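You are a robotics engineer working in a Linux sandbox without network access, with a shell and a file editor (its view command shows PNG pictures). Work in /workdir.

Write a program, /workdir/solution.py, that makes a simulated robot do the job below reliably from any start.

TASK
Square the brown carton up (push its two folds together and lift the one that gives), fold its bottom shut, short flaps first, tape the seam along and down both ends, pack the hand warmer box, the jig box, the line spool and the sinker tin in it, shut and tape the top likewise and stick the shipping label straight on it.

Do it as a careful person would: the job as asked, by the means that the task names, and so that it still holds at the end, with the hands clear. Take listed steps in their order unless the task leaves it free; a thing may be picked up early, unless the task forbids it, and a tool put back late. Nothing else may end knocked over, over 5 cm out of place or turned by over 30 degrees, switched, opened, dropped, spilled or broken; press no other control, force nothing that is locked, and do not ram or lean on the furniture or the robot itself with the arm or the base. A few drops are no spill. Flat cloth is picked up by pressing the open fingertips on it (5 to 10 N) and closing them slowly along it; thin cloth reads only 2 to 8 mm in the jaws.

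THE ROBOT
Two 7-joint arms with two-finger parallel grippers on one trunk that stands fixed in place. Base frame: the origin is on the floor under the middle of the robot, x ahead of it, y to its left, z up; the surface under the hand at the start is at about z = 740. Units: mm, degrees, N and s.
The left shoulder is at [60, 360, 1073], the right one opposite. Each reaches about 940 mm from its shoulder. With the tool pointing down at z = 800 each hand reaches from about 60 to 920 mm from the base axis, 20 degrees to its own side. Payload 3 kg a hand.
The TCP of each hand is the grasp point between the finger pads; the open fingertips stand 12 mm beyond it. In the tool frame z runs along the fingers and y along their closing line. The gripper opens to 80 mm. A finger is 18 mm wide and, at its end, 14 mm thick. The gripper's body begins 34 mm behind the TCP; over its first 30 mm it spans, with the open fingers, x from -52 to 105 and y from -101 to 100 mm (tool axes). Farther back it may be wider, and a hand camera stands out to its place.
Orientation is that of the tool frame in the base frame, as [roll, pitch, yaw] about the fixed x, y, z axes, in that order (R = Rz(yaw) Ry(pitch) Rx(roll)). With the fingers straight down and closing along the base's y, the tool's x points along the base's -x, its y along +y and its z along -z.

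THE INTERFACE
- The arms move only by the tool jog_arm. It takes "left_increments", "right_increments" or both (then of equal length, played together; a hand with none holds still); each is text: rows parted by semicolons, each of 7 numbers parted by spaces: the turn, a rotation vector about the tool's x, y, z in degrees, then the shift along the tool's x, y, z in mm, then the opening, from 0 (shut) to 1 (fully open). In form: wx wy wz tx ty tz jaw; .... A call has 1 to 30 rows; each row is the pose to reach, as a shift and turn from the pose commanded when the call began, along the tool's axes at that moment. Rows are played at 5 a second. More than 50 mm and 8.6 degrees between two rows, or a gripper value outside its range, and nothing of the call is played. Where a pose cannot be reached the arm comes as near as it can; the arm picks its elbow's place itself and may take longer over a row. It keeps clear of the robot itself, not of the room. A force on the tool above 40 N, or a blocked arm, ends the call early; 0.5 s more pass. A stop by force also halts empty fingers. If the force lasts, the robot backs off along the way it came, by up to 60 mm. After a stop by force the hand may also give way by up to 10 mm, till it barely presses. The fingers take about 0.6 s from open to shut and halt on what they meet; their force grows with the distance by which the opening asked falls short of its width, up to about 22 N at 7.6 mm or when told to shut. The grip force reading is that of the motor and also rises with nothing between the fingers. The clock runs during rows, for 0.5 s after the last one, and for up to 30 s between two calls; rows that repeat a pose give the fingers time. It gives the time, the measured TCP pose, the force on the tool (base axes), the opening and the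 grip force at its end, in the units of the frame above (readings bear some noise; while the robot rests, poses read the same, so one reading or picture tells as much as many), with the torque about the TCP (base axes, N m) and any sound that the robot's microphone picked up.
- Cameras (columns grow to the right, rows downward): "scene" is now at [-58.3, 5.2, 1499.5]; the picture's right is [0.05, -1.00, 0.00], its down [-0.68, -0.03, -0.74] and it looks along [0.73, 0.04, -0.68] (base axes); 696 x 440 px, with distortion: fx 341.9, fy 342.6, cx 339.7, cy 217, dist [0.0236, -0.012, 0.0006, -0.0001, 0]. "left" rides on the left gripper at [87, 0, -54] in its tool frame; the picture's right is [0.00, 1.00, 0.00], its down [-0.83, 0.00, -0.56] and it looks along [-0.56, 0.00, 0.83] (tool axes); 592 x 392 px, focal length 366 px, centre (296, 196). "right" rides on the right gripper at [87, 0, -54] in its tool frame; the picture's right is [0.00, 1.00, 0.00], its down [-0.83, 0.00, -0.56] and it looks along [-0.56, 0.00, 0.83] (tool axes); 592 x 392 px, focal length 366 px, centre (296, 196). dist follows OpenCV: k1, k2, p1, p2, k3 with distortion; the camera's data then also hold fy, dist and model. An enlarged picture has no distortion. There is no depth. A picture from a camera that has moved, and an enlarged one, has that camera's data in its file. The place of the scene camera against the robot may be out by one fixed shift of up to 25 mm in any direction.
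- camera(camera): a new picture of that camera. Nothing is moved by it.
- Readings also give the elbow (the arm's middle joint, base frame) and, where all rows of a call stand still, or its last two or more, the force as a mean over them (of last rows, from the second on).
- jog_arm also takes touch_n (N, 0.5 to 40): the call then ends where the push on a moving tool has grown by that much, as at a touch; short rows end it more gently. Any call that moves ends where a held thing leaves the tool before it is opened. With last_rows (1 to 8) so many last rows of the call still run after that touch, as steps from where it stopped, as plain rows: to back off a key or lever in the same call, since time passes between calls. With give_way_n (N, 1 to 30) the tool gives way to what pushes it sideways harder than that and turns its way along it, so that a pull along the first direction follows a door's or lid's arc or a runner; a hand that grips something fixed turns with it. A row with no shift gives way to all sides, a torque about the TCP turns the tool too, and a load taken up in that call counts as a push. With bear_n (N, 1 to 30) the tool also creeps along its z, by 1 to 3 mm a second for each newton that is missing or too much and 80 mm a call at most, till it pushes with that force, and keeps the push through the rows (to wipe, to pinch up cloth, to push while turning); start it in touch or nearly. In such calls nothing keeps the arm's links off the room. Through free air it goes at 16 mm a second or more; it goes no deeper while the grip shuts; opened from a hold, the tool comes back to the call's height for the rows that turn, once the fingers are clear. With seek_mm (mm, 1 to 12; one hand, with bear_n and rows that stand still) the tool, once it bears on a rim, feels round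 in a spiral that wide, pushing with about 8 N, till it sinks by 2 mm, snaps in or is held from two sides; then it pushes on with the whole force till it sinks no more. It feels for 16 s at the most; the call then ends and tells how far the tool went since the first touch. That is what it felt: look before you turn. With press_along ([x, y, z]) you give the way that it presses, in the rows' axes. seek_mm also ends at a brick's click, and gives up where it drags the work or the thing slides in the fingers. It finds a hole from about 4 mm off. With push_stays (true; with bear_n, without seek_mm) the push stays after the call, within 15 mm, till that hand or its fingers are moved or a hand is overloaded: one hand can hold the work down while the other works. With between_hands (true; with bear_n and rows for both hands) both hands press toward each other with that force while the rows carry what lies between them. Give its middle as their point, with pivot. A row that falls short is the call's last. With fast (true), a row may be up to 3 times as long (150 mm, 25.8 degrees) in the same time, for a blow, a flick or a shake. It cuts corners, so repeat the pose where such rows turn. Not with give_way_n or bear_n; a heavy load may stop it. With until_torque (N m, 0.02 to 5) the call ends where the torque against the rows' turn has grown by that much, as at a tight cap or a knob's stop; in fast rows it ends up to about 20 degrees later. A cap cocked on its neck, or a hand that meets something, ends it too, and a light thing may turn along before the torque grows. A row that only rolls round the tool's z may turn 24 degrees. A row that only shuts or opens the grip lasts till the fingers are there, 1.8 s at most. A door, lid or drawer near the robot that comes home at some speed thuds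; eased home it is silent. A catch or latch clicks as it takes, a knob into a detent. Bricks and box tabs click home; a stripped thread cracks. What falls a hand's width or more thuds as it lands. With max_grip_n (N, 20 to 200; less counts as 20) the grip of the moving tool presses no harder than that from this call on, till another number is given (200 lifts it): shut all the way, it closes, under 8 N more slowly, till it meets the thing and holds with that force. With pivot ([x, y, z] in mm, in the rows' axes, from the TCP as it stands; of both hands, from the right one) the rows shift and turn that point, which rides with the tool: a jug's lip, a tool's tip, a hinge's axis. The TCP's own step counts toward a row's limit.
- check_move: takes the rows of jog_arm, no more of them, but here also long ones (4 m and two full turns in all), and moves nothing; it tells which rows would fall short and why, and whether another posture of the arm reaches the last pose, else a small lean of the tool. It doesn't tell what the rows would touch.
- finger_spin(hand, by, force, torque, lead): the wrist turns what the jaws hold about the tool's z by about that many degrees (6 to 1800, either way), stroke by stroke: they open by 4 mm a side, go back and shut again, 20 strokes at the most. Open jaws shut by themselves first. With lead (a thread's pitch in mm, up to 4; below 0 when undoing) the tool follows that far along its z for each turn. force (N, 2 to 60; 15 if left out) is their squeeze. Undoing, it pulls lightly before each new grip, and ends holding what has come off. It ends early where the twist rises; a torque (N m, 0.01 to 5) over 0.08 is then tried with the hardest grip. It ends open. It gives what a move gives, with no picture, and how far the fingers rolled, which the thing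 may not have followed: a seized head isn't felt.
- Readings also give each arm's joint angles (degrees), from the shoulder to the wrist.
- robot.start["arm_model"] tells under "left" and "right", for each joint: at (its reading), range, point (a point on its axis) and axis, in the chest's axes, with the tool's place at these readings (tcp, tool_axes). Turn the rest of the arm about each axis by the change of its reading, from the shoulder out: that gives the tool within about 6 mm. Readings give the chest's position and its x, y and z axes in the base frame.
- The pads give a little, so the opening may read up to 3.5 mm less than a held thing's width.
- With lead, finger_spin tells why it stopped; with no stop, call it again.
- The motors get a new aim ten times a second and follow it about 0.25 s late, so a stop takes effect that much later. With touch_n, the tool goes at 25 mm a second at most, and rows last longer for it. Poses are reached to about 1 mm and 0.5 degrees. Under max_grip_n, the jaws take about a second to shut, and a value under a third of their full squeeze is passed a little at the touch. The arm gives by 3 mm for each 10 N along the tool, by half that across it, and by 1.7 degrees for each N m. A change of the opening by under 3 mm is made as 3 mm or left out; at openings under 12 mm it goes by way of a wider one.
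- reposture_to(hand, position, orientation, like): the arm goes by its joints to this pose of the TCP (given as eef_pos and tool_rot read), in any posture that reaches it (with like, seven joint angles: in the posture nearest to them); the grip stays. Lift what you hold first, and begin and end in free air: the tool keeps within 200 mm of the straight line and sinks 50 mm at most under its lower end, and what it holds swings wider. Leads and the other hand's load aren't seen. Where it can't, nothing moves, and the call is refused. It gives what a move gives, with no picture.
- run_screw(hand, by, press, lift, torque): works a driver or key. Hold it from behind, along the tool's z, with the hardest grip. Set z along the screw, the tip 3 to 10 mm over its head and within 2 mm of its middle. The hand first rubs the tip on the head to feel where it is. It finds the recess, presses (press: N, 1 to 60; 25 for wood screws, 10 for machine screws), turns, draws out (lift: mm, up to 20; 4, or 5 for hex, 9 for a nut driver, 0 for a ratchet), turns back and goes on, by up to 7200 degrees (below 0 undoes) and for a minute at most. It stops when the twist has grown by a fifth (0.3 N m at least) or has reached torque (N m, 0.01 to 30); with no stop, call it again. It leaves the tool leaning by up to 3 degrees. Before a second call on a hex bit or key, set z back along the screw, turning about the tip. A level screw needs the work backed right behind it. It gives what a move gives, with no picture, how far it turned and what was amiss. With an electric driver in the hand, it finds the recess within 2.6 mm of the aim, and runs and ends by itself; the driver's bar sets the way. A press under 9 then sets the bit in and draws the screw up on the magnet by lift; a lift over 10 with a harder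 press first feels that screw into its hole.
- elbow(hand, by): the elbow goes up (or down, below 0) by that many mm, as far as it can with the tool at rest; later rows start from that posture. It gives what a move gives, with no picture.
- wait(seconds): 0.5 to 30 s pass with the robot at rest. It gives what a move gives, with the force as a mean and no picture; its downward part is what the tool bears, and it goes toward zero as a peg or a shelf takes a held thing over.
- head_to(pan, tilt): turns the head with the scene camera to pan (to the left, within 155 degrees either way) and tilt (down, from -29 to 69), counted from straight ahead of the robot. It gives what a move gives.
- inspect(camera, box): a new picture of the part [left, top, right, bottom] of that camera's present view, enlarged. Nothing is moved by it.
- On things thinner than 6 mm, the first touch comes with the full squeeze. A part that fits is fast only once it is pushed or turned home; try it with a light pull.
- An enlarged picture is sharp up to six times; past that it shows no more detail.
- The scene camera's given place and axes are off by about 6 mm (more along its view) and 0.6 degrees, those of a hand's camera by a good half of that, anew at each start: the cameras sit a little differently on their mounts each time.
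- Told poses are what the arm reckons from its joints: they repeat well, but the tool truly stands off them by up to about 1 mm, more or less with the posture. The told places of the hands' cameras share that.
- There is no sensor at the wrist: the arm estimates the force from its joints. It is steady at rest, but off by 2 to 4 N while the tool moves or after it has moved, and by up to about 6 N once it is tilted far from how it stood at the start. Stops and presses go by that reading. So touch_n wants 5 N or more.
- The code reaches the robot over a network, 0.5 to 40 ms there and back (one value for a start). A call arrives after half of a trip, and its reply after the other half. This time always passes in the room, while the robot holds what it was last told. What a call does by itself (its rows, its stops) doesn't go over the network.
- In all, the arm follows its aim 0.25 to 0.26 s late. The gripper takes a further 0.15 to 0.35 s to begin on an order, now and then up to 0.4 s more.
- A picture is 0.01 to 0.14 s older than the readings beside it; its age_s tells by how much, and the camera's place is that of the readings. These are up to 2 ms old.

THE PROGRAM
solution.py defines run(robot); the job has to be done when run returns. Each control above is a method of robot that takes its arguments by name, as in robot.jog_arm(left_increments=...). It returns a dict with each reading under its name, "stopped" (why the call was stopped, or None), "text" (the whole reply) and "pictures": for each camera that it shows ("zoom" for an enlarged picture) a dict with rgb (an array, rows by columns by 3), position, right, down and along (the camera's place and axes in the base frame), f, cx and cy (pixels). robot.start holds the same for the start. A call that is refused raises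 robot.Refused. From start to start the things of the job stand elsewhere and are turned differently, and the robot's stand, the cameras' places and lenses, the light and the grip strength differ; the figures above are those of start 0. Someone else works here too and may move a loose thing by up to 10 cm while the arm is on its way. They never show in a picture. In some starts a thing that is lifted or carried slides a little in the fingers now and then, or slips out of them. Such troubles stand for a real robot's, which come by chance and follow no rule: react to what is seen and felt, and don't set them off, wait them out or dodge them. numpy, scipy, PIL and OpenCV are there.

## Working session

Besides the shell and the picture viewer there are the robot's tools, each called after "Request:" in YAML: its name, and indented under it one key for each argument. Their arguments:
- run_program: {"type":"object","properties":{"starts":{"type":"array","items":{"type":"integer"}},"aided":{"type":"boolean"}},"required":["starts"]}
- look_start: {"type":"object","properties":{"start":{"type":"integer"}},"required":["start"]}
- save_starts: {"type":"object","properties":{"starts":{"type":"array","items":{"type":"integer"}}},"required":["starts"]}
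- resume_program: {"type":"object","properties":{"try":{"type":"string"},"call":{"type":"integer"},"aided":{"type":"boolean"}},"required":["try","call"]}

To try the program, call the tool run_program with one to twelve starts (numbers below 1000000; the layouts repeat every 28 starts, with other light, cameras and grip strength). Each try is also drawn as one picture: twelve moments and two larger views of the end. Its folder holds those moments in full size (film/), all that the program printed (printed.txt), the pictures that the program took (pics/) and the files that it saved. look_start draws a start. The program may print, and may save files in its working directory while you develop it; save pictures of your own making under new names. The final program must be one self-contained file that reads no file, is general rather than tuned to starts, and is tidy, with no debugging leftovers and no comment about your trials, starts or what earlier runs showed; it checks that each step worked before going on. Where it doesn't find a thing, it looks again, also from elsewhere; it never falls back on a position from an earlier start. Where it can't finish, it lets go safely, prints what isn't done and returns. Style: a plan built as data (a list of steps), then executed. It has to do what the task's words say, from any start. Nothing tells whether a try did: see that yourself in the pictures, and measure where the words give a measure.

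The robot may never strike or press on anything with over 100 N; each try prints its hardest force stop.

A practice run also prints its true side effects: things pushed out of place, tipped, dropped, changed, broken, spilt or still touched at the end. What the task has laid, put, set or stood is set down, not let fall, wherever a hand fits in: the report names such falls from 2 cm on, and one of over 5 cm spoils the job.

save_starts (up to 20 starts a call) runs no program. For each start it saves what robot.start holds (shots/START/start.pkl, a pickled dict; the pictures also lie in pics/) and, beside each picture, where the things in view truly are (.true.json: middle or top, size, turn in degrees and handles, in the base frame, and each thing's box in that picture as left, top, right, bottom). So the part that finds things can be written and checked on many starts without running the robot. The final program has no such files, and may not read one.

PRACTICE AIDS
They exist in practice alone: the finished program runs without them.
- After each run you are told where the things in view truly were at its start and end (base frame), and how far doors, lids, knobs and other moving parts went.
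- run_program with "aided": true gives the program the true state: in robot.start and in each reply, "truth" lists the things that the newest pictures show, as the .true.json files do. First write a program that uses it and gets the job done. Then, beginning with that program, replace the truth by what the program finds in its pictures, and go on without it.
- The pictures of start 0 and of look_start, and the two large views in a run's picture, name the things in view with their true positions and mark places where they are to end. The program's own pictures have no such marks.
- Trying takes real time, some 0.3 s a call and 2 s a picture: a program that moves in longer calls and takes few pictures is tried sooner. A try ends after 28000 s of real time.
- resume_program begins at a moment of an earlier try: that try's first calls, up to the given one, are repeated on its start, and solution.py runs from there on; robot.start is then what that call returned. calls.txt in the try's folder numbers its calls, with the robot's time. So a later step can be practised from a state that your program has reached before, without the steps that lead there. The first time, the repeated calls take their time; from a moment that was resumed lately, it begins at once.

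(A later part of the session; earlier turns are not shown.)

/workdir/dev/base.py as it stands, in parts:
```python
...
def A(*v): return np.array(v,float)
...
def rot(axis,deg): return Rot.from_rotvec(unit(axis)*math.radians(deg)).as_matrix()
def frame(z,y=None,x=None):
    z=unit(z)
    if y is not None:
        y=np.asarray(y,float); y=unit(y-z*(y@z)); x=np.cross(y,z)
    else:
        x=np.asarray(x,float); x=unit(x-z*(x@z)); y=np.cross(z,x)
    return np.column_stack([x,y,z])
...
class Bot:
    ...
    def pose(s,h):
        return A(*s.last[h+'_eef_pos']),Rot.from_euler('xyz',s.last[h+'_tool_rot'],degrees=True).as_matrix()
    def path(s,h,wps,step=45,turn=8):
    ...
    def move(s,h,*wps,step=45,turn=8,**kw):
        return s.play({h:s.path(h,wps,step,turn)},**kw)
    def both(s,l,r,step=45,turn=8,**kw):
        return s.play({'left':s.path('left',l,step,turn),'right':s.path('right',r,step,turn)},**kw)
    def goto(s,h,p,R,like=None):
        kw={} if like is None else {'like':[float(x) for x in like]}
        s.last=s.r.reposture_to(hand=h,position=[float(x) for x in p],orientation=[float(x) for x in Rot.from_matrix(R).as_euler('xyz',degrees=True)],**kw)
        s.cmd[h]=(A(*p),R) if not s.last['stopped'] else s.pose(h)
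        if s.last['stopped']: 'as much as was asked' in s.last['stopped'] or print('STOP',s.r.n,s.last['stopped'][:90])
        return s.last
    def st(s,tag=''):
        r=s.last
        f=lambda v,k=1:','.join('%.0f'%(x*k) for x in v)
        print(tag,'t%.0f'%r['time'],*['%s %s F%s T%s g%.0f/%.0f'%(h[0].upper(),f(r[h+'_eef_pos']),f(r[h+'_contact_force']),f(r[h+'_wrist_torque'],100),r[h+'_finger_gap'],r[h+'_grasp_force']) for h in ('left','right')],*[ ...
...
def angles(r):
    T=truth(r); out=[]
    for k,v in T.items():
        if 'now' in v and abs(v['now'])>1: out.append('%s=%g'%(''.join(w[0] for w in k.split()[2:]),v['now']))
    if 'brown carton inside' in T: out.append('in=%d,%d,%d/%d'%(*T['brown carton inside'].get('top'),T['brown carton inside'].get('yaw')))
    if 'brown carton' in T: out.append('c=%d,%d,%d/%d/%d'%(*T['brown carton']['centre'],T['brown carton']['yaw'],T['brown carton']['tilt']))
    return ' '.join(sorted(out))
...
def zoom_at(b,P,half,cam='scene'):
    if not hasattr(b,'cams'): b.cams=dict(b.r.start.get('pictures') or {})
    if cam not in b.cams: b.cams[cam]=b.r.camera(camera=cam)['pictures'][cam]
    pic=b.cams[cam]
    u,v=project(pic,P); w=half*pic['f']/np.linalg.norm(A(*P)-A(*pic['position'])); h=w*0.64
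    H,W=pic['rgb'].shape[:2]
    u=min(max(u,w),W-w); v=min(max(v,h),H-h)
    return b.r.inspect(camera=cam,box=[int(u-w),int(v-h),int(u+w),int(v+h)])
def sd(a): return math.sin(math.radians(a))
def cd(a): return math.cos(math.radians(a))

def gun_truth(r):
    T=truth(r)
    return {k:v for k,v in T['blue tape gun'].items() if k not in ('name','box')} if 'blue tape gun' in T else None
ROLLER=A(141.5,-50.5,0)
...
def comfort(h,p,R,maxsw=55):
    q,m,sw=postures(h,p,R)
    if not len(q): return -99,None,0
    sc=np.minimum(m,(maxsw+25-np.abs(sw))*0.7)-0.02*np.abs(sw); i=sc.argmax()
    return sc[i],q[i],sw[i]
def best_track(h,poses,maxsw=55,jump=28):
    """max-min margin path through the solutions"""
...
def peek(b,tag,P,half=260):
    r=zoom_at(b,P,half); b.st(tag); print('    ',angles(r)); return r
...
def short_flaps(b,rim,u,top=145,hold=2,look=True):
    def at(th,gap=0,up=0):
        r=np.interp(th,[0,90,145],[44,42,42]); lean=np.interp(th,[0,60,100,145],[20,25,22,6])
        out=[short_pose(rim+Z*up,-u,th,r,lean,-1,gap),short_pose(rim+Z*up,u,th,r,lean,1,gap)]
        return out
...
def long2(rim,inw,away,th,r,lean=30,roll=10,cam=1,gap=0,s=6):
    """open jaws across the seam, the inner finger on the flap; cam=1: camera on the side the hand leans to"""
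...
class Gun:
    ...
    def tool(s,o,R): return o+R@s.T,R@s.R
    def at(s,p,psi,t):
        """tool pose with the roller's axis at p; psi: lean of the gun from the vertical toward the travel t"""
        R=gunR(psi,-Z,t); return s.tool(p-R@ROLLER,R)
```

View /tmp/m.png

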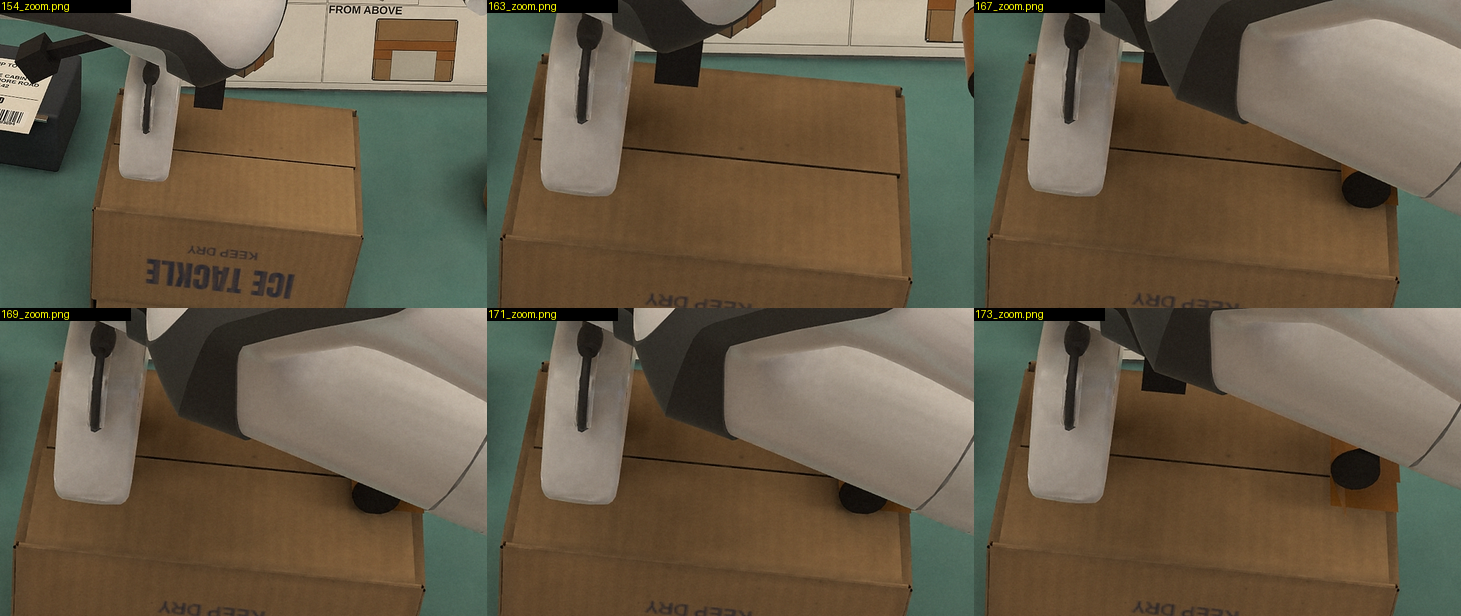

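View /workdir/runs/034_start6/film.png

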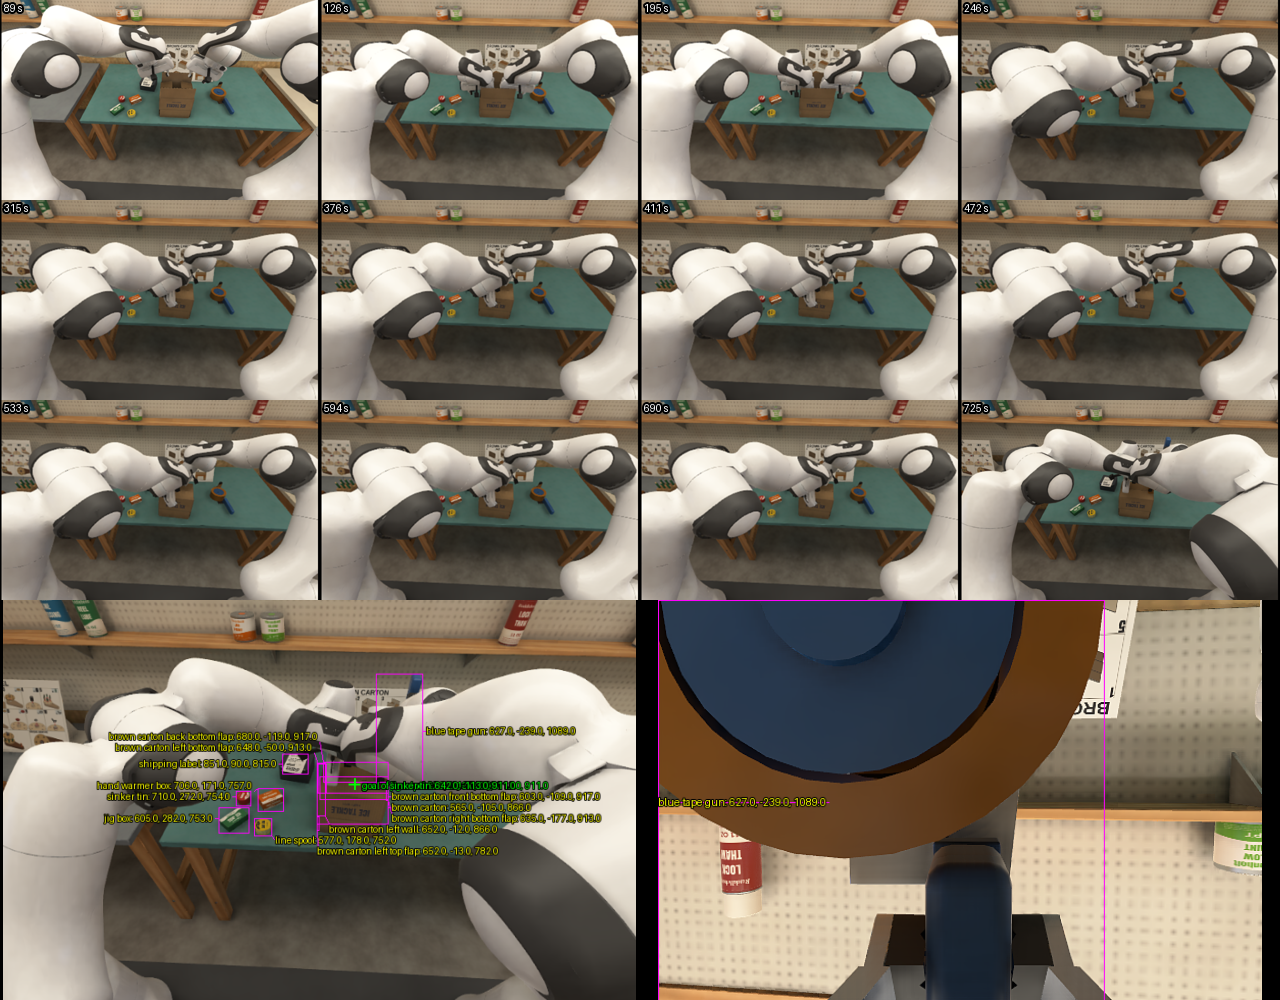

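```bash
cd /workdir; cat >> dev/base.py <<'EOF'

def arm_frames(h,q):
    side=1 if h=='right' else -1
    q=np.array(q[:7],float)*A(side,1,side,1,side,1,side)
    S=A(60,-360*side,1073)
    R3=rot(Z,q[0])@rot(Y,q[1])@rot(Z,q[2]); E=S+R3@A(82.5,0,316)
    R4=R3@rot(Y,q[3]); W=E+R4@A(-82.5,0,384)
    R5=R4@rot(Z,q[4]); R6=R5@rot(Y,q[5]); J=W+R6@A(-88,0,0)
    return S,R3,E,R4,W,R5,R6,J,J+R6@A(0,0,207),R6@rot(Z,q[6])
def arm_balls(h,q,jaw=0.5):
    S,R3,E,R4,W,R5,R6,J,p,R=arm_frames(h,q)
    def cap(a,b,r):
        n=int(np.linalg.norm(b-a)/25)+2; return np.column_stack([np.linspace(a,b,n),np.full(n,r)])
    T=lambda *v:p+R@A(*v); j=40*jaw+7
    return np.vstack([cap(S,E-R3[:,0]*82.5,65),cap(E-R4[:,1]*55,E+R4[:,1]*55,62),cap(E+R4@A(-82.5,0,60),W-R4[:,2]*110,56),cap(W-R4[:,2]*110,W,62),cap(W-R5[:,1]*40,W+R5[:,1]*40,52),cap(W,J,52),
        cap(J-R6[:,2]*35,J+R6[:,2]*60,48),cap(T(0,-80,-55),T(0,80,-55),23),cap(T(0,-75,-85),T(0,75,-85),26),cap(T(30,0,-70),T(88,0,-64),19),cap(T(-36,0,-58),T(-36,0,-70),18),cap(T(0,j,-30),T(0,j,4),10),cap(T(0,-j,-30),T(0,-j,4),10)])
def balls_gap(a,b): return (np.linalg.norm(a[:,None,:3]-b[None,:,:3],axis=2)-a[:,None,3]-b[None,:,3]).min()
def gun_balls(o,R):
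    P=[(x,-16,0,19) for x in range(-140,-10,20)]+[(37+28*cd(a),7.5+28*sd(a),z,28) for a in range(0,360,45) for z in (-6,6)]+[(x,y,z,13) for x,y in ((141.5,-50.5),(120,-38),(100,-28)) for z in (-16,0,16)]
    P=np.array(P,float); return np.column_stack([o+P[:,:3]@R.T,P[:,3]])
EOF
cat > dev/k4.py <<'EOF'
import sys; sys.path.insert(0,'/workdir/dev')
from base import *
top=A(640,-113,921); t=rot(Z,84)@X; G=Gun(30,(-50,-16,7))
qr=[-62.1, -23.2, 86.1, 140.0, 53.6, -14.2, -17.1]
print(arm_frames('right',qr)[8].round())
pl=top+t*65+Z*12; m,qs=best_track('left',[(pl+Z*90,frame(-Z,x=t)),(pl,frame(-Z,x=t))]); print(qs.round(),arm_frames('left',qs[1])[8].round())
print('gap at the stop',balls_gap(arm_balls('right',qr),arm_balls('left',qs[1])))
def hold(top,t,s,lean,sidelean,cam):
    f=np.cross(t,Z); z=-Z*cd(lean)-t*sd(lean); z=z*cd(sidelean)-f*sd(sidelean)
    R=frame(z,y=f*cam); return top+t*s-R@A(0,0,12)+Z*9*sd(abs(lean)),R
for a in (84,110,135,160,180,200):
    t=rot(Z,a)@X
    first=[G.at(top+t*s+Z*z,ps,t) for s,z,ps in ((-115,-50,30),(-115,0,30),(-100,12,30),(-70,12,30),(-40,12,30))]
    rest=[G.at(top+t*s+Z*z,ps,t) for s,z,ps in ((0,12,10),(50,12,-10),(100,12,-30),(115,0,-45),(115,-50,-55),(115,-50,-35))]
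    m,qs=best_track('right',first+rest); print(a,'gun',round(m))
    if m<-20: continue
    out=[]
    for lean in (0,12,30,45):
        for cam in (1,-1):
            ml,ql,_=comfort('left',*hold(top,t,65,lean,0,cam))
            if ql is None: continue
            L=arm_balls('left',ql)
            out.append('%d/%d:%3.0f gap %3.0f %3.0f |'%(lean,cam,ml,*[balls_gap(L,arm_balls('right',qs[i])) for i in (1,4)]))
    print('   first',*out); out=[]
    for lean in (0,-12,-30):
        for cam in (1,-1):
            ml,ql,_=comfort('left',*hold(top,t,-50,lean,0,cam))
            if ql is None: continue
            L=arm_balls('left',ql)
            out.append('%d/%d:%3.0f gap %3.0f %3.0f |'%(lean,cam,ml,*[balls_gap(L,arm_balls('right',qs[i])) for i in (7,9)]))
    print('   last',*out)
EOF
python dev/k4.py
```

```text
[ 621. -221. 1122.]
[[ 34.  33.   1.  79.  -0.  68. -61.   0.]
 [ 30.  38.   6.  85.  -4.  58. -59.   3.]] [647. -48. 933.]
gap at the stop 35.058353357852
84 gun 6
   first 0/1: 56 gap 181 109 | 0/-1: 23 gap 146  73 | 12/1: 55 gap 215 141 | 12/-1: 29 gap 180 108 | 30/1: 56 gap 248 173 | 30/-1: 40 gap 198 142 | 45/1: 56 gap 268 207 | 45/-1: 51 gap 222 161 |
   last 0/1: 31 gap -89 -59 | 0/-1: 11 gap -12 -91 |
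110 gun 20
   first 0/1: 55 gap 181 109 | 0/-1: 21 gap 177 109 | 12/1: 55 gap 223 152 | 12/-1: 21 gap 180 128 | 30/1: 56 gap 249 192 | 30/-1: 25 gap 198 142 | 45/1: 54 gap 268 210 | 45/-1: 46 gap 222 161 |
   last 0/1: 21 gap -85 -36 | 0/-1: 13 gap -74 -30 |
135 gun 5
   first 0/1: 55 gap 181 109 | 0/-1: 38 gap 177 109 | 12/1: 56 gap 223 152 | 12/-1: 40 gap 180 128 | 30/1: 47 gap 249 192 | 30/-1: 44 gap 198 142 | 45/1: 44 gap 264 210 | 45/-1: 40 gap 222 161 |
   last 0/1: 15 gap -53 -39 | 0/-1: 15 gap -53 -39 |
160 gun -40
180 gun -99
200 gun -99
```

```bash
cd /workdir; cut -c1-150 runs/034_start6/log.txt | sed -n 12,19p; sed -n 120,128p runs/034_start6/calls.txt
```

```text
12 jog_arm {'right_increments': 4} | L 647,-49,931 F0,-2,7 T11,23,2 g20/0 R 701,-482,796 F-0,2,-0 T-9,3,-21 g56/0 | 
13 jog_arm {'right_increments': 4} | L 647,-49,931 F0,-1,7 T14,22,2 g20/0 R 701,-482,776 F0,2,-0 T-13,1,-16 g56/0 | 
14 jog_arm {'right_increments': 5} | L 647,-49,931 F-0,-2,7 T13,24,1 g20/0 R 701,-482,777 F0,4,0 T-44,-30,-28 g22/41 | 
15 jog_arm {'right_increments': 4} | L 647,-49,931 F0,-1,7 T14,20,2 g20/0 R 701,-482,836 F0,2,-4 T-37,29,-18 g22/41 | 
16 jog_arm {'right_increments': 5} | L 647,-49,931 F1,-1,5 T15,28,-1 g20/0 R 700,-482,1055 F0,1,-6 T-17,24,-14 g22/41 | 
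17 reposture_to {'hand': 'right', 'position': [616.3660568412314, -270.89454306836603, 1194.5], 'orientation': [180.0, 60.00000000000001, 174.00000000
18 inspect {'camera': 'scene', 'box': [344, 168, 434, 226]} |  | 7.62 times; it has an f, cx and cy of its own
19 jog_arm {'right_increments': 5} | L 648,-49,931 F1,0,6 T4,23,-8 g20/0 R 620,-231,1140 F1,5,-4 T-23,-1,-53 g22/41 | 
120 703.6 s reposture_to
121 704.9 s jog_arm
122 706.2 s jog_arm
123 708.2 s jog_arm
124 709.6 s jog_arm
125 711.1 s jog_arm
126 717.1 s reposture_to
127 717.1 s inspect
128 718.9 s jog_arm
```

```bash
cd /workdir; cat > dev/d6.py <<'EOF'
def run(robot):
    b=Bot(robot); top=A(641,-113,919); t=rot(Z,84)@X; f=np.cross(t,Z)
    b.jaw['right']=0; b.jaw['left']=0.25
    G=Gun(30,(-50,-16,7))
    at=lambda s,z,ps:G.at(top+t*s+Z*z,ps,t)
    def show(tag,pic=False):
        p,R=b.pose('right'); Rg=R@G.R.T; ro=p-Rg@G.T+Rg@ROLLER-top; F=A(*b.last['right_contact_force']); FL=A(*b.last['left_contact_force'])
        snd=[l for l in b.last['text'].split('\n') if 'hear' in l]
        print(tag,'roller %.1f %.1f F %.1f %.1f T%.2f L %.0f %.0f'%(ro@t,ro[2],F@t,F[2],A(*b.last['right_wrist_torque'])@f,FL@t,FL[2]),*snd,angles(zoom_at(b,top,170)) if pic else '')
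    b.move('left',(b.cmd['left'][0]-Z*4,))
    seq=[(-150,20,30),(-130,-45,30),(-115,-45,30),(-115,0,30),(-100,12,30),(-40,12,30),(0,12,15),(40,12,0),(70,12,-15),(100,12,-30),(115,0,-42),(115,-50,-55),(115,-50,-35)]
    m,qs=best_track('right',[at(*s) for s in seq]); print(m,qs[0].round())
    b.goto('right',*at(*seq[0]),like=qs[0][:7])
    b.move('right',at(-130,-45,30),step=20); show('near')
    for s in (-120,-116,-112,-108):
        b.move('right',at(s,-45,30),step=3); show(s)
    for z in (-30,-15,0):
        b.move('right',at(-108,z,30),step=5); show(z,z==0)
    for a in (30,60,90):
        b.move('right',at(-103.5-6*cd(a),8*sd(a),30),step=3); show('arc')
    for s in (-85,-65,-40):
        b.move('right',at(s,8,30),step=6); show(s,s==-40)
    b.move('left',(b.cmd['left'][0]+Z*30,),step=8); show('left off',True)
    b.move('left',(A(560,330,1100),))
    for s,ps in ((0,15),(40,0),(70,-15),(100,-30)):
        b.move('right',at(s,7,ps),step=8,turn=3); show(s,s==100)
    for a,ps in ((60,-34),(30,-38),(0,-42)):
        b.move('right',at(103.5+11*cd(a),10*sd(a),ps),step=3,turn=2); show('arc',a==0)
    for z,ps in ((-25,-50),(-50,-55)):
        b.move('right',at(114,z,ps),step=5,turn=2); show(z,z==-50)
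    for ps in (-45,-40,-35,-30):
        b.move('right',at(115,-50,ps),turn=2); show(ps)
    b.move('right',at(150,-50,-30),step=5); show('off',True)
    b.move('right',at(170,80,-30),step=15); show('up',True)
EOF
cat dev/base.py dev/d6.py > solution.py
```

```text
(no output)
```

Request:
resume_program:
  try: "034_start6"
  call: 125
  aided: true

```text
start 6: the program crashed; ended at 712 s after 2 calls; force stops 0; side effects: parcel back bottom is still touched; parcel front bottom is still touched; parcel gun is still touched; picture: runs/035_start6/film.png
truly, at the start (base frame, mm): hand warmer box middle [706.0, 147.0, 757.0], turned -56.0 degrees; brown carton inside top [655.0, -125.0, 818.0], turned -90.0 degrees; jig box middle [605.0, 282.0, 753.0], turned 141.0 degrees; line spool middle [577.0, 178.0, 752.0], turned -171.0 degrees; sinker tin middle [710.0, 272.0, 754.0], turned -8.0 degrees; shipping label middle [851.0, 89.0, 815.0], turned -100.0 degrees; brown carton back bottom flap middle [611.0, -275.0, 751.0], turned to 0.0 degrees (shut 90.0, open 0.0); brown carton front bottom flap middle [611.0, -125.0, 742.0], turned to 0.0 degrees (shut 90.0, open 0.0); brown carton left bottom flap middle [615.0, -100.0, 748.0], turned to 0.0 degrees (shut 90.0, open 0.0); brown carton back wall middle [700.0, -275.0, 751.0], turned to 178.0 degrees (shut 90.0, open 0.0); brown carton left wall middle [700.0, -100.0, 748.0], turned to 2.0 degrees (shut 90.0, open 0.0); brown carton back top flap middle [789.0, -275.0, 751.0], turned to 0.0 degrees (shut 90.0, open 0.0); brown carton left top flap middle [785.0, -100.0, 748.0], turned to 0.0 degrees (shut 90.0, open 0.0); brown carton front top flap middle [789.0, -125.0, 742.0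], turned to 0.0 degrees (shut 90.0, open 0.0); blue tape gun middle [749.0, -461.0, 769.0], turned 6.0 degrees
truly, at the end (base frame, mm): brown carton middle [566.0, -105.0, 866.0], turned -96.0 degrees; hand warmer box middle [706.0, 171.0, 757.0], turned -57.0 degrees; brown carton inside top [642.0, -113.0, 911.0], turned -96.0 degrees; jig box middle [605.0, 282.0, 753.0], turned 141.0 degrees; line spool middle [577.0, 178.0, 752.0], turned -171.0 degrees; sinker tin middle [710.0, 272.0, 754.0], turned -8.0 degrees; shipping label middle [851.0, 90.0, 815.0], turned -101.0 degrees; brown carton left bottom flap middle [648.0, -50.0, 913.0], turned to 90.0 degrees (shut 90.0, open 0.0); brown carton left wall middle [652.0, -13.0, 866.0], turned to 89.2 degrees (shut 90.0, open 0.0); brown carton front bottom flap middle [604.0, -109.0, 917.0], turned to 90.3 degrees (shut 90.0, open 0.0); brown carton back bottom flap middle [680.0, -119.0, 917.0], turned to 90.3 degrees (shut 90.0, open 0.0); blue tape gun middle [749.0, -460.0, 1048.0], turned 6.0 degrees; brown carton back wall middle [718.0, -123.0, 866.0], turned to 90.8 degrees (shut 90.0, open 0.0); brown carton right bottom flap middle [636.0, -177.0, 913.0], turned to 90.0 degrees (shut 90.0, open 0.0); brown carton left top flap middle [652.0, -13.0, 781.0], turned to 0.6 degrees (shut 90.0, open 0.0); brown carton right wall middle [632.0, -215.0, 866.0], turned to 89.2 degrees (shut 90.0, open 0.0)
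truly, parts that move: brown carton back bottom flap turns from 90 (shut) to 0 (open) degrees: 0 at the start, 0 to 90.3 on the way, 90.3 at the end; brown carton front bottom flap turns from 90 (shut) to 0 (open) degrees: 0 at the start, 0 to 90.3 on the way, 90.3 at the end; brown carton left bottom flap turns from 90 (shut) to 0 (open) degrees: 0 at the start, 0 to 90 on the way, 90 at the end; brown carton back wall turns from 90 (shut) to 0 (open) degrees: 178 at the start, 90.8 to 178 on the way, 90.8 at the end; brown carton left wall turns from 90 (shut) to 0 (open) degrees: 2 at the start, 2 to 89.2 on the way, 89.2 at the end; brown carton back top flap turns from 90 (shut) to 0 (open) degrees: 0 at the start, 0 to 2.2 on the way, 2.2 at the end; brown carton left top flap turns from 90 (shut) to 0 (open) degrees: 0 at the start, 0 to 0.7 on the way, 0.6 at the end; brown carton front top flap turns from 90 (shut) to 0 (open) degrees: 0 at the start, 0 to 2.1 on the way, 0.4 at the end
6.0903465580208955 [  75.  -60.  -83.  140. -130.   22.  107.   62.]
Traceback (most recent call last):
  File "solution.py", line 333, in run
    b.goto('right',*at(*seq[0]),like=qs[0][:7])
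    ~~~~~~^^^^^^^^^^^^^^^^^^^^^^^^^^^^^^^^^^^^^
  File "solution.py", line 104, in goto
    s.last=s.r.reposture_to(hand=h,position=[float(x) for x in p],orientation=[float(x) for x in Rot.from_matrix(R).as_euler('xyz',degrees=True)],**kw)
           ~~~~~~~~~~~~~~~~^^^^^^^^^^^^^^^^^^^^^^^^^^^^^^^^^^^^^^^^^^^^^^^^^^^^^^^^^^^^^^^^^^^^^^^^^^^^^^^^^^^^^^^^^^^^^^^^^^^^^^^^^^^^^^^^^^^^^^^^^^^^
  File "solution.py", line 55, in call
    r=fn(**kw); s.n+=1
Refused: it found no way there; nothing moved
```

```bash
cd /workdir; cat > dev/k5.py <<'EOF'
import sys; sys.path.insert(0,'/workdir/dev')
from base import *
def interp(seq,n=3):
    seq=np.array(seq,float); return np.vstack([np.linspace(a,b,n,endpoint=False) for a,b in zip(seq,seq[1:])]+[seq[-1:]])
def strip(p0,p1): return interp([(-115,-45,p0),(-115,0,p0),(-40,12,p0),(30,12,(p0+p1)/2+10),(100,12,p1+22),(115,-50,p1),(115,-50,p1+20)])
if __name__=='__main__':
  for tilt,T,flip in ((0,(-45,-16,-4),0),(13,(-45,-16,-4),1),(30,(-50,-16,7),0),(45,(-130,-16,0),0),(60,(-140,-16,0),0)):
    G=Gun(tilt,T)
    if flip: G.R=G.R@rot(Z,180)
    for W in ((560,-100),(660,-100),(640,-220)):
        out=[]
        for a in (60,75,90,105,120,135,150,165,180):
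            t=rot(Z,a)@X
            out.append('%d:%s'%(a,'/'.join('%.0f'%best_track('right',[G.at(A(*W,z0)+t*s+Z*z,ps,t) for s,z,ps in strip(25,-55)])[0] for z0 in (919,849))))
        print(tilt,W,*out)
EOF
time python dev/k5.py
```

```text
0 (560, -100) 60:-7/-13 75:-14/-12 90:-12/-11 105:-12/-12 120:-14/-12 135:-15/-11 150:-12/-11 165:1/2 180:1/2
0 (660, -100) 60:-6/-99 75:-14/-11 90:-40/-11 105:-13/-10 120:-12/-13 135:-14/-11 150:2/-4 165:14/10 180:-99/-99
0 (640, -220) 60:-12/-11 75:-13/-11 90:-13/-12 105:-14/-12 120:-15/-11 135:-11/-11 150:6/4 165:5/7 180:-99/-99
13 (560, -100) 60:12/12 75:11/10 90:-4/-40 105:6/-2 120:2/-4 135:6/-1 150:-13/-12 165:7/10 180:3/7
13 (660, -100) 60:-99/-99 75:10/7 90:-3/-14 105:6/0 120:6/0 135:-4/-10 150:-9/-3 165:18/22 180:-99/-99
13 (640, -220) 60:16/15 75:-4/-15 90:5/-2 105:2/-4 120:5/-0 135:-13/-13 150:8/13 165:11/12 180:-99/-99
30 (560, -100) 60:-99/-99 75:7/0 90:10/6 105:16/11 120:20/17 135:11/5 150:10/4 165:-1/-14 180:0/-7
30 (660, -100) 60:-99/-99 75:-99/-99 90:12/8 105:21/15 120:17/13 135:13/4 150:8/0 165:-99/-99 180:-99/-99
30 (640, -220) 60:7/-0 75:9/6 90:16/11 105:21/18 120:11/1 135:12/2 150:-0/-14 165:-99/-1 180:-99/-99
45 (560, -100) 60:-99/-99 75:-99/-99 90:26/25 105:37/33 120:38/33 135:35/33 150:21/23 165:7/9 180:-99/-99
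45 (660, -100) 60:-99/-99 75:-99/-99 90:-99/-99 105:48/41 120:50/42 135:41/40 150:-99/-99 165:-99/-99 180:-99/-99
45 (640, -220) 60:-99/-99 75:-99/-99 90:41/37 105:43/38 120:41/37 135:27/29 150:-99/-99 165:-99/-99 180:-99/-99
60 (560, -100) 60:-99/-99 75:-99/-99 90:-99/-99 105:42/40 120:49/42 135:43/39 150:25/24 165:-99/-99 180:-99/-99
60 (660, -100) 60:-99/-99 75:-99/-99 90:-99/-99 105:22/26 120:52/54 135:-99/24 150:-99/-99 165:-99/-99 180:-99/-99
60 (640, -220) 60:-99/-99 75:-99/-99 90:27/31 105:54/48 120:49/45 135:-99/24 150:-99/-99 165:-99/-99 180:-99/-99
real	0m6.402s
user	0m6.445s
sys	0m0.148s
```

```bash
cd /workdir; cat >> dev/base.py <<'EOF'

def box_frame(u,pitch):
    """columns: seam, across, flap direction; pitch 0: flaps point at the robot, 90: up"""
    f=np.cross(u,Z); w=-f*cd(pitch)+Z*sd(pitch); return np.column_stack([u,np.cross(w,u),w])
def pinch_pose(o,u,pitch,cam,skew=0,depth=22):
    B=box_frame(u,pitch); n=-B[:,1] if B[:,1]@(Z*cd(pitch)+np.cross(u,Z)*sd(pitch))<0 else B[:,1]
    R=frame(-B[:,2]*cd(skew)+u*sd(skew),x=u*cam)
    return o+n*76.75+B[:,2]*(127-depth),R
EOF
cat > dev/k6.py <<'EOF'
import sys; sys.path.insert(0,'/workdir/dev')
from base import *
for c,a0,W in (((577,-125),90,(560,-100)),((577,-275),80,(560,-120)),((700,-125),83,(640,-120)),((750,-275),95,(680,-120)),((750,-150),90,(680,-120))):
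  for zend in (867,794.5):
    out=[]
    for h in ('left','right'):
        for cam in (1,-1):
            for skew in (-20,0,20):
                ps=[pinch_pose(A(*c,818.5)-np.cross(rot(Z,a0)@X,Z)*60,rot(Z,a0)@X,0,cam,skew)]
                for s in np.linspace(0,1,14):
                    ps.append(pinch_pose(A(*c,818.5)*(1-s)+A(*W,zend)*s+Z*70*math.sin(math.pi*s),rot(Z,a0+(115-a0)*s)@X,(90+10)*s,cam,skew))
                out.append('%s%d/%d:%3.0f'%(h[0],cam,skew,best_track(h,ps)[0]))
    print(c,zend,*out)
EOF
time python dev/k6.py
```

```text
(577, -125) 867 l1/-20: 32 l1/0: 42 l1/20:-99 l-1/-20: 20 l-1/0: 18 l-1/20:-99 r1/-20:  1 r1/0:-40 r1/20:-40 r-1/-20: 22 r-1/0: 16 r-1/20: -9
(577, -125) 794.5 l1/-20: 32 l1/0: 43 l1/20:  6 l-1/-20: 20 l-1/0: 18 l-1/20:  4 r1/-20:  1 r1/0:-40 r1/20:-40 r-1/-20: 22 r-1/0: 16 r-1/20:-10
(577, -275) 867 l1/-20: 30 l1/0: 43 l1/20:-99 l-1/-20: 20 l-1/0: 18 l-1/20:-99 r1/-20:  3 r1/0:-40 r1/20:-14 r-1/-20: 13 r-1/0:  7 r-1/20:-40
(577, -275) 794.5 l1/-20: 30 l1/0: 30 l1/20:-99 l-1/-20: 20 l-1/0: 18 l-1/20:-99 r1/-20:  3 r1/0:-40 r1/20:-14 r-1/-20: 13 r-1/0:  7 r-1/20:-40
(700, -125) 867 l1/-20: 15 l1/0:-99 l1/20:-99 l-1/-20: 12 l-1/0:-99 l-1/20:-99 r1/-20:-40 r1/0:-40 r1/20:-40 r-1/-20: 40 r-1/0: 28 r-1/20: -6
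(700, -125) 794.5 l1/-20: 15 l1/0:-99 l1/20:-99 l-1/-20: 12 l-1/0:-99 l-1/20:-99 r1/-20:-40 r1/0:-40 r1/20:-40 r-1/-20: 42 r-1/0: 28 r-1/20: -7
(750, -275) 867 l1/-20: 19 l1/0:-99 l1/20:-99 l-1/-20:  6 l-1/0:-99 l-1/20:-99 r1/-20:-40 r1/0:-40 r1/20:-40 r-1/-20: 18 r-1/0:-12 r-1/20:-40
(750, -275) 794.5 l1/-20: 22 l1/0:-99 l1/20:-99 l-1/-20:  6 l-1/0:-99 l-1/20:-99 r1/-20:-40 r1/0:-40 r1/20: 14 r-1/-20: 21 r-1/0:-12 r-1/20:-40
(750, -150) 867 l1/-20: 19 l1/0:-99 l1/20:-99 l-1/-20:  6 l-1/0:-99 l-1/20:-99 r1/-20:  3 r1/0:-40 r1/20:-40 r-1/-20: 18 r-1/0: 11 r-1/20:-40
(750, -150) 794.5 l1/-20: 22 l1/0:-99 l1/20:-99 l-1/-20:  6 l-1/0:-99 l-1/20:-99 r1/-20:  3 r1/0:-40 r1/20: -8 r-1/-20: 23 r-1/0: 11 r-1/20:-40
real	0m2.611s
user	0m2.640s
sys	0m0.140s
```

```bash
cd /workdir; cat > dev/d7.py <<'EOF'
def run(robot):
    b=Bot(robot); o0=A(691,-129,818.5); a0=83; o1=A(640,-120,867); a1=112
    def at(s,up,extra=0):
        u=rot(Z,a0+(a1-a0)*s)@X; o=o0+(o1-o0)*s+Z*up
        p,R=pinch_pose(o,u,90*s,-1,-20,16); k=p-box_frame(u,90*s)[:,2]*60; Q=rot(u,extra)
        return k+Q@(p-k),Q@R
    p,R=at(0,0); f=np.cross(rot(Z,a0)@X,Z)
    m,qs=best_track('right',[(p-f*60+Z*60,R),(p-f*60,R)]+[at(s,40) for s in np.linspace(0,1,12)]); print(m)
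    b.both([(A(500,330,1100),)],[(b.cmd['right'][0]+A(-60,-60,80),None,0.5)])
    b.goto('right',p-f*80+Z*60,R,like=qs[0][:7])
    b.move('right',(p-f*50,),(p,),step=15); b.move('right',(None,None,0),(None,),(None,)); peek(b,'pinched',o0)
    b.move('right',at(0,40),step=8); peek(b,'lifted',o0)
    b.move('right',*[at(s,40+30*math.sin(math.pi*s)) for s in np.linspace(0,1,16)]); b.r.wait(seconds=1); peek(b,'turned',o1)
    b.move('right',at(1,40,10)); b.r.wait(seconds=1); peek(b,'extra',o1)
    b.move('right',at(1,0,10),step=5); peek(b,'down',o1)
    b.move('right',at(1,0,0),turn=3); b.move('right',(None,None,0.4),(None,),(None,)); b.move('right',(b.cmd['right'][0]+Z*70,)); peek(b,'free',o1)
EOF
cat dev/base.py dev/d7.py > solution.py
```

```text
(no output)
```

Request:
resume_program:
  try: "019_start6"
  call: 20
  aided: true

```text
start 6: the program ran to its end; ended at 72 s after 20 calls; force stops 0; side effects: none; picture: runs/036_start6/film.png
truly, at the start (base frame, mm): hand warmer box middle [706.0, 147.0, 757.0], turned -56.0 degrees; brown carton inside top [655.0, -125.0, 818.0], turned -90.0 degrees; jig box middle [605.0, 282.0, 753.0], turned 141.0 degrees; line spool middle [577.0, 178.0, 752.0], turned -171.0 degrees; sinker tin middle [710.0, 272.0, 754.0], turned -8.0 degrees; shipping label middle [851.0, 89.0, 815.0], turned -100.0 degrees; brown carton back bottom flap middle [611.0, -275.0, 751.0], turned to 0.0 degrees (shut 90.0, open 0.0); brown carton front bottom flap middle [611.0, -125.0, 742.0], turned to 0.0 degrees (shut 90.0, open 0.0); brown carton left bottom flap middle [615.0, -100.0, 748.0], turned to 0.0 degrees (shut 90.0, open 0.0); brown carton back wall middle [700.0, -275.0, 751.0], turned to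 178.0 degrees (shut 90.0, open 0.0); brown carton left wall middle [700.0, -100.0, 748.0], turned to 2.0 degrees (shut 90.0, open 0.0); brown carton back top flap middle [789.0, -275.0, 751.0], turned to 0.0 degrees (shut 90.0, open 0.0); brown carton left top flap middle [785.0, -100.0, 748.0], turned to 0.0 degrees (shut 90.0, open 0.0); brown carton front top flap middle [789.0, -125.0, 742.0], turned to 0.0 degrees (shut 90.0, open 0.0); blue tape gun middle [749.0, -461.0, 769.0], turned 6.0 degrees
truly, at the end (base frame, mm): brown carton middle [566.0, -141.0, 866.0], turned -68.0 degrees; hand warmer box middle [706.0, 171.0, 757.0], turned -57.0 degrees; brown carton inside top [637.0, -112.0, 911.0], turned -68.0 degrees; jig box middle [605.0, 282.0, 753.0], turned 141.0 degrees; line spool middle [577.0, 178.0, 752.0], turned -171.0 degrees; sinker tin middle [710.0, 272.0, 754.0], turned -8.0 degrees; shipping label middle [851.0, 90.0, 815.0], turned -101.0 degrees; brown carton back bottom flap middle [710.0, -88.0, 955.0], turned to -0.0 degrees (shut 90.0, open 0.0); brown carton right bottom flap middle [676.0, -209.0, 951.0], turned to 0.0 degrees (shut 90.0, open 0.0); brown carton left bottom flap middle [600.0, -20.0, 951.0], turned to -0.0 degrees (shut 90.0, open 0.0); brown carton front bottom flap middle [567.0, -141.0, 955.0], turned to 1.2 degrees (shut 90.0, open 0.0); brown carton back wall middle [710.0, -88.0, 866.0], turned to 91.9 degrees (shut 90.0, open 0.0); brown carton right wall middle [676.0, -209.0, 866.0], turned to 88.1 degrees (shut 90.0, open 0.0); brown carton left wall middle [600.0, -20.0, 866.0], turned to 88.1 degrees (shut 90.0, open 0.0); brown carton back top flap middle [710.0, -88.0, 778.0], turned to -0.2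 degrees (shut 90.0, open 0.0); brown carton right top flap middle [676.0, -209.0, 782.0], turned to 0.0 degrees (shut 90.0, open 0.0)
truly, parts that move: brown carton back bottom flap turns from 90 (shut) to 0 (open) degrees: 0 at the start, -3.3 to 1 on the way, -0 at the end; brown carton front bottom flap turns from 90 (shut) to 0 (open) degrees: 0 at the start, 0 to 1.2 on the way, 1.2 at the end; brown carton left bottom flap turns from 90 (shut) to 0 (open) degrees: 0 at the start, 0 to 0 on the way, -0 at the end; brown carton back wall turns from 90 (shut) to 0 (open) degrees: 178 at the start, 87.8 to 178 on the way, 91.9 at the end; brown carton left wall turns from 90 (shut) to 0 (open) degrees: 2 at the start, 2 to 92.2 on the way, 88.1 at the end; brown carton back top flap turns from 90 (shut) to 0 (open) degrees: 0 at the start, -1.2 to 0 on the way, -0.2 at the end; brown carton left top flap turns from 90 (shut) to 0 (open) degrees: 0 at the start, 0 to 1.2 on the way, 1.1 at the end; brown carton front top flap turns from 90 (shut) to 0 (open) degrees: 0 at the start, 0 to 0.7 on the way, 0.7 at the end
35.92531197376036
pinched t56 L 500,330,1099 F1,1,1 T-8,-3,7 g60/0 R 581,-115,895 F2,4,-1 T-1,-26,-53 g3/41
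     btf=-1.2 bw=87.8 c=691,-129,742/-97/0 ltf=1.2 lw=92.2 rw=92.2
lifted t58 L 500,330,1099 F1,1,1 T-8,-4,8 g60/0 R 580,-115,936 F2,5,-3 T-1,-23,-45 g3/41
     btf=-1.2 bw=89.5 c=688,-124,781/-97/1 in=645,-119,858/-97 ltf=1.2 lw=90.5 rw=90.5
turned t62 L 500,330,1099 F-1,3,1 T-31,-18,12 g60/0 R 712,-92,1018 F1,1,-1 T-9,-25,-12 g3/42
     bbf=-2.8 btf=-1.2 bw=91.6 c=569,-141,898/-68/87 fbf=1.2 ltf=1.2 lw=88.4 rw=88.4
extra t64 L 500,330,1099 F-0,2,-1 T-28,-13,15 g60/0 R 721,-87,1018 F-1,2,-2 T-8,-18,-10 g3/42
     bbf=-3.3 btf=-1.2 bw=91.6 c=562,-144,925/-68/97 fbf=1.2 ltf=1.1 lw=88.4 rw=88.4
down t68 L 500,330,1099 F-0,2,-1 T-28,-13,13 g60/0 R 721,-87,977 F-0,2,-2 T-10,-13,2 g3/41
     bbf=-3.3 btf=-1.2 bw=91.6 c=562,-144,885/-68/97 fbf=1.2 in=637,-113,921/-68 lw=88.4 rw=88.4
free t72 L 500,330,1099 F-0,1,-0 T-17,-16,14 g60/0 R 711,-91,1048 F1,2,0 T-14,-1,-14 g32/0
     bw=91.9 c=566,-141,866/-68/90 fbf=1.2 in=637,-112,911/-68 lw=88.1 rw=88.1
```

```bash
cd /workdir; cat > dev/d8.py <<'EOF'
def longs(b,rim,u):
    f=np.cross(u,Z)
    def at(far,th,gap=0,up=0):
        r=np.interp(th,[0,90],[56,50])
        return [long2(rim+Z*up,-f*far,u,th,r,30,10,1,gap,s=4),long2(rim+Z*up,f*far,-u,th,r,30,10,1,gap,s=4)]
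    def go(*ps,**kw): b.both([p[0] for p in ps],[p[1] for p in ps],**kw)
    opts={far:[best_track(h,[at(far,0,25,70)[i][:2]]+[at(far,t)[i][:2] for t in (0,30,60,90)]) for i,h in enumerate(('left','right'))] for far in (1,-1)}
    far=max(opts,key=lambda k:min(o[0] for o in opts[k])); print(far,[round(o[0]) for o in opts[far]],balls_gap(arm_balls('left',opts[far][0][1][-1],1),arm_balls('right',opts[far][1][1][-1],1)))
    b.both([(b.cmd['left'][0]+u*120+Z*60,None,1)],[(b.cmd['right'][0]-u*120+Z*60,None,1)])
    for i,h in enumerate(('left','right')): b.goto(h,*at(far,0,25,70)[i][:2],like=opts[far][i][1][0][:7])
    go(at(far,0,15)); go(*[at(far,t) for t in np.linspace(-8,94,24)]); b.r.wait(seconds=25); peek(b,'long',rim,200)
    go(*[at(far,t) for t in np.linspace(94,45,6)],at(far,45,20,60))
    b.both([(b.cmd['left'][0]+u*100+Z*50,)],[(b.cmd['right'][0]-u*150+Z*50,)])
def run(robot):
    b=Bot(robot); rim=A(638,-114,913); t=u=rot(Z,112)@X; top=A(638,-114,919)
    b.move('right',(b.cmd['right'][0]+A(0,-200,40),))
    short_flaps(b,rim,u,150,20,False)
    longs(b,rim,u)
    RL=frame(-Z,x=t); pl=top+t*55+Z*12
    m,qs=best_track('left',[(pl+Z*90,RL),(pl,RL)]); print(m)
    b.move('left',(None,None,0.6)); b.goto('left',pl+Z*90,RL,like=qs[0][:7])
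    b.move('left',(pl+Z*10,),step=15); b.move('left',(pl-Z*7,),step=4); peek(b,'held',top,200)
    G=Gun(45,(-128,-16,0))
    p,R=G.tool(A(749,-461,769),rot(Z,6))
    m,qs=best_track('right',[(p+Z*100,R),(p,R)]); print(m)
    b.move('right',(None,None,0.7)); b.goto('right',p+Z*100,R,like=qs[0][:7]); b.move('right',(p+Z*20,),step=20); b.move('right',(p,),step=5); b.st('at gun')
    b.move('right',(None,None,0),(None,),(None,),(None,),(None,)); b.st('shut')
    b.move('right',(p+Z*60,),step=15); b.move('right',(p+Z*250,))
    p,R=b.pose('right'); r=zoom_at(b,p+X*120,200); print(gun_truth(r),(p-R@G.R.T@G.T).round()); b.st('lifted')
EOF
cat dev/base.py dev/d8.py > solution.py
```

```text
(no output)
```

Request:
resume_program:
  try: "036_start6"
  call: 40
  aided: true

```text
start 6: the program ran to its end; ended at 181 s after 35 calls; force stops 0; side effects: parcel back bottom is still touched; parcel front bottom is still touched; parcel gun is still touched; picture: runs/037_start6/film.png
truly, at the start (base frame, mm): hand warmer box middle [706.0, 147.0, 757.0], turned -56.0 degrees; brown carton inside top [655.0, -125.0, 818.0], turned -90.0 degrees; jig box middle [605.0, 282.0, 753.0], turned 141.0 degrees; line spool middle [577.0, 178.0, 752.0], turned -171.0 degrees; sinker tin middle [710.0, 272.0, 754.0], turned -8.0 degrees; shipping label middle [851.0, 89.0, 815.0], turned -100.0 degrees; brown carton back bottom flap middle [611.0, -275.0, 751.0], turned to 0.0 degrees (shut 90.0, open 0.0); brown carton front bottom flap middle [611.0, -125.0, 742.0], turned to 0.0 degrees (shut 90.0, open 0.0); brown carton left bottom flap middle [615.0, -100.0, 748.0], turned to 0.0 degrees (shut 90.0, open 0.0); brown carton back wall middle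 [700.0, -275.0, 751.0], turned to 178.0 degrees (shut 90.0, open 0.0); brown carton left wall middle [700.0, -100.0, 748.0], turned to 2.0 degrees (shut 90.0, open 0.0); brown carton back top flap middle [789.0, -275.0, 751.0], turned to 0.0 degrees (shut 90.0, open 0.0); brown carton left top flap middle [785.0, -100.0, 748.0], turned to 0.0 degrees (shut 90.0, open 0.0); brown carton front top flap middle [789.0, -125.0, 742.0], turned to 0.0 degrees (shut 90.0, open 0.0); blue tape gun middle [749.0, -461.0, 769.0], turned 6.0 degrees
truly, at the end (base frame, mm): brown carton middle [567.0, -143.0, 866.0], turned -65.0 degrees; hand warmer box middle [706.0, 171.0, 757.0], turned -57.0 degrees; brown carton inside top [637.0, -111.0, 911.0], turned -65.0 degrees; jig box middle [605.0, 282.0, 753.0], turned 141.0 degrees; line spool middle [577.0, 178.0, 752.0], turned -171.0 degrees; sinker tin middle [710.0, 272.0, 754.0], turned -8.0 degrees; shipping label middle [851.0, 90.0, 815.0], turned -101.0 degrees; brown carton left bottom flap middle [610.0, -55.0, 913.0], turned to 90.0 degrees (shut 90.0, open 0.0); brown carton back bottom flap middle [673.0, -98.0, 917.0], turned to 90.3 degrees (shut 90.0, open 0.0); brown carton front bottom flap middle [602.0, -127.0, 917.0], turned to 90.3 degrees (shut 90.0, open 0.0); brown carton left wall middle [595.0, -20.0, 866.0], turned to 88.6 degrees (shut 90.0, open 0.0); brown carton back wall middle [708.0, -82.0, 866.0], turned to 91.4 degrees (shut 90.0, open 0.0); brown carton right bottom flap middle [665.0, -170.0, 913.0], turned to 90.0 degrees (shut 90.0, open 0.0); blue tape gun middle [717.0, -464.0, 930.0], turned 6.0 degrees; brown carton left top flap middle [595.0, -20.0, 781.0], turned to 1.1 degrees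 (shut 90.0, open 0.0); brown carton back top flap middle [707.0, -82.0, 778.0], turned to 1.0 degrees (shut 90.0, open 0.0)
truly, parts that move: brown carton back bottom flap turns from 90 (shut) to 0 (open) degrees: 0 at the start, -3.3 to 90.3 on the way, 90.3 at the end; brown carton front bottom flap turns from 90 (shut) to 0 (open) degrees: 0 at the start, 0 to 90.3 on the way, 90.3 at the end; brown carton left bottom flap turns from 90 (shut) to 0 (open) degrees: 0 at the start, 0 to 142.1 on the way, 90 at the end; brown carton back wall turns from 90 (shut) to 0 (open) degrees: 178 at the start, 87.8 to 178 on the way, 91.4 at the end; brown carton left wall turns from 90 (shut) to 0 (open) degrees: 2 at the start, 2 to 92.2 on the way, 88.6 at the end; brown carton back top flap turns from 90 (shut) to 0 (open) degrees: 0 at the start, -1.2 to 1.1 on the way, 1 at the end; brown carton left top flap turns from 90 (shut) to 0 (open) degrees: 0 at the start, 0 to 1.2 on the way, 1.1 at the end; brown carton front top flap turns from 90 (shut) to 0 (open) degrees: 0 at the start, 0 to 1.1 on the way, 1 at the end
left 50 [ 88.  10. -60. 124.  34.  40.  27.  -9.]
right 55 [ -1.  25.   4.  92.  18.  71. -27.   2.]
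free t114 L 598,-14,1011 F-0,0,0 T-1,-13,13 g80/0 R 679,-215,1011 F0,2,-1 T-14,22,9 g79/0
     bw=90.1 c=566,-141,866/-69/90 fbf=1.2 in=638,-113,911/-69 lbf=86.2 ltf=1.1 lw=89.9 rbf=87.9 rw=89.9
1 [28, 37] 23.48591013822402
long t129 L 697,-79,928 F3,4,4 T-14,10,12 g80/0 R 580,-148,927 F-2,-0,4 T-2,1,0 g79/0
     bbf=88.7 bw=91.4 c=567,-143,866/-65/90 fbf=89.7 in=636,-111,911/-65 lbf=89.7 lw=88.6 rbf=89.7 rw=88.6
55.74790516202958
held t166 L 618,-63,931 F-1,4,11 T-13,16,5 g47/0 R 594,-302,1085 F1,1,-0 T-5,21,11 g79/0
     bbf=90.2 btf=1.1 bw=91.4 c=567,-143,866/-65/90 fbf=90.3 in=637,-111,911/-65 lbf=90 ltf=1.1 lw=88.6 rbf=90 rw=88.6
24.804976698818678
at gun t176 L 618,-64,931 F-1,4,11 T-14,13,9 g48/0 R 623,-490,769 F1,3,-0 T-22,-1,-32 g56/0
shut t178 L 618,-64,931 F-1,4,11 T-14,11,9 g48/0 R 624,-490,769 F-0,2,0 T-20,-2,-26 g22/41
{'centre': [717.0, -464.0, 930.0], 'size': [307.0, 125.0, 58.0], 'yaw': 6.0, 'tilt': 42, 'foot_top_z': [806.0, 1055.0], 'handles': [[649.0, -488.0, 993.0]]} [ 749. -461. 1017.]
lifted t181 L 618,-64,931 F-1,3,13 T-21,8,9 g48/0 R 624,-490,1018 F1,4,-6 T-40,53,-48 g22/41
```

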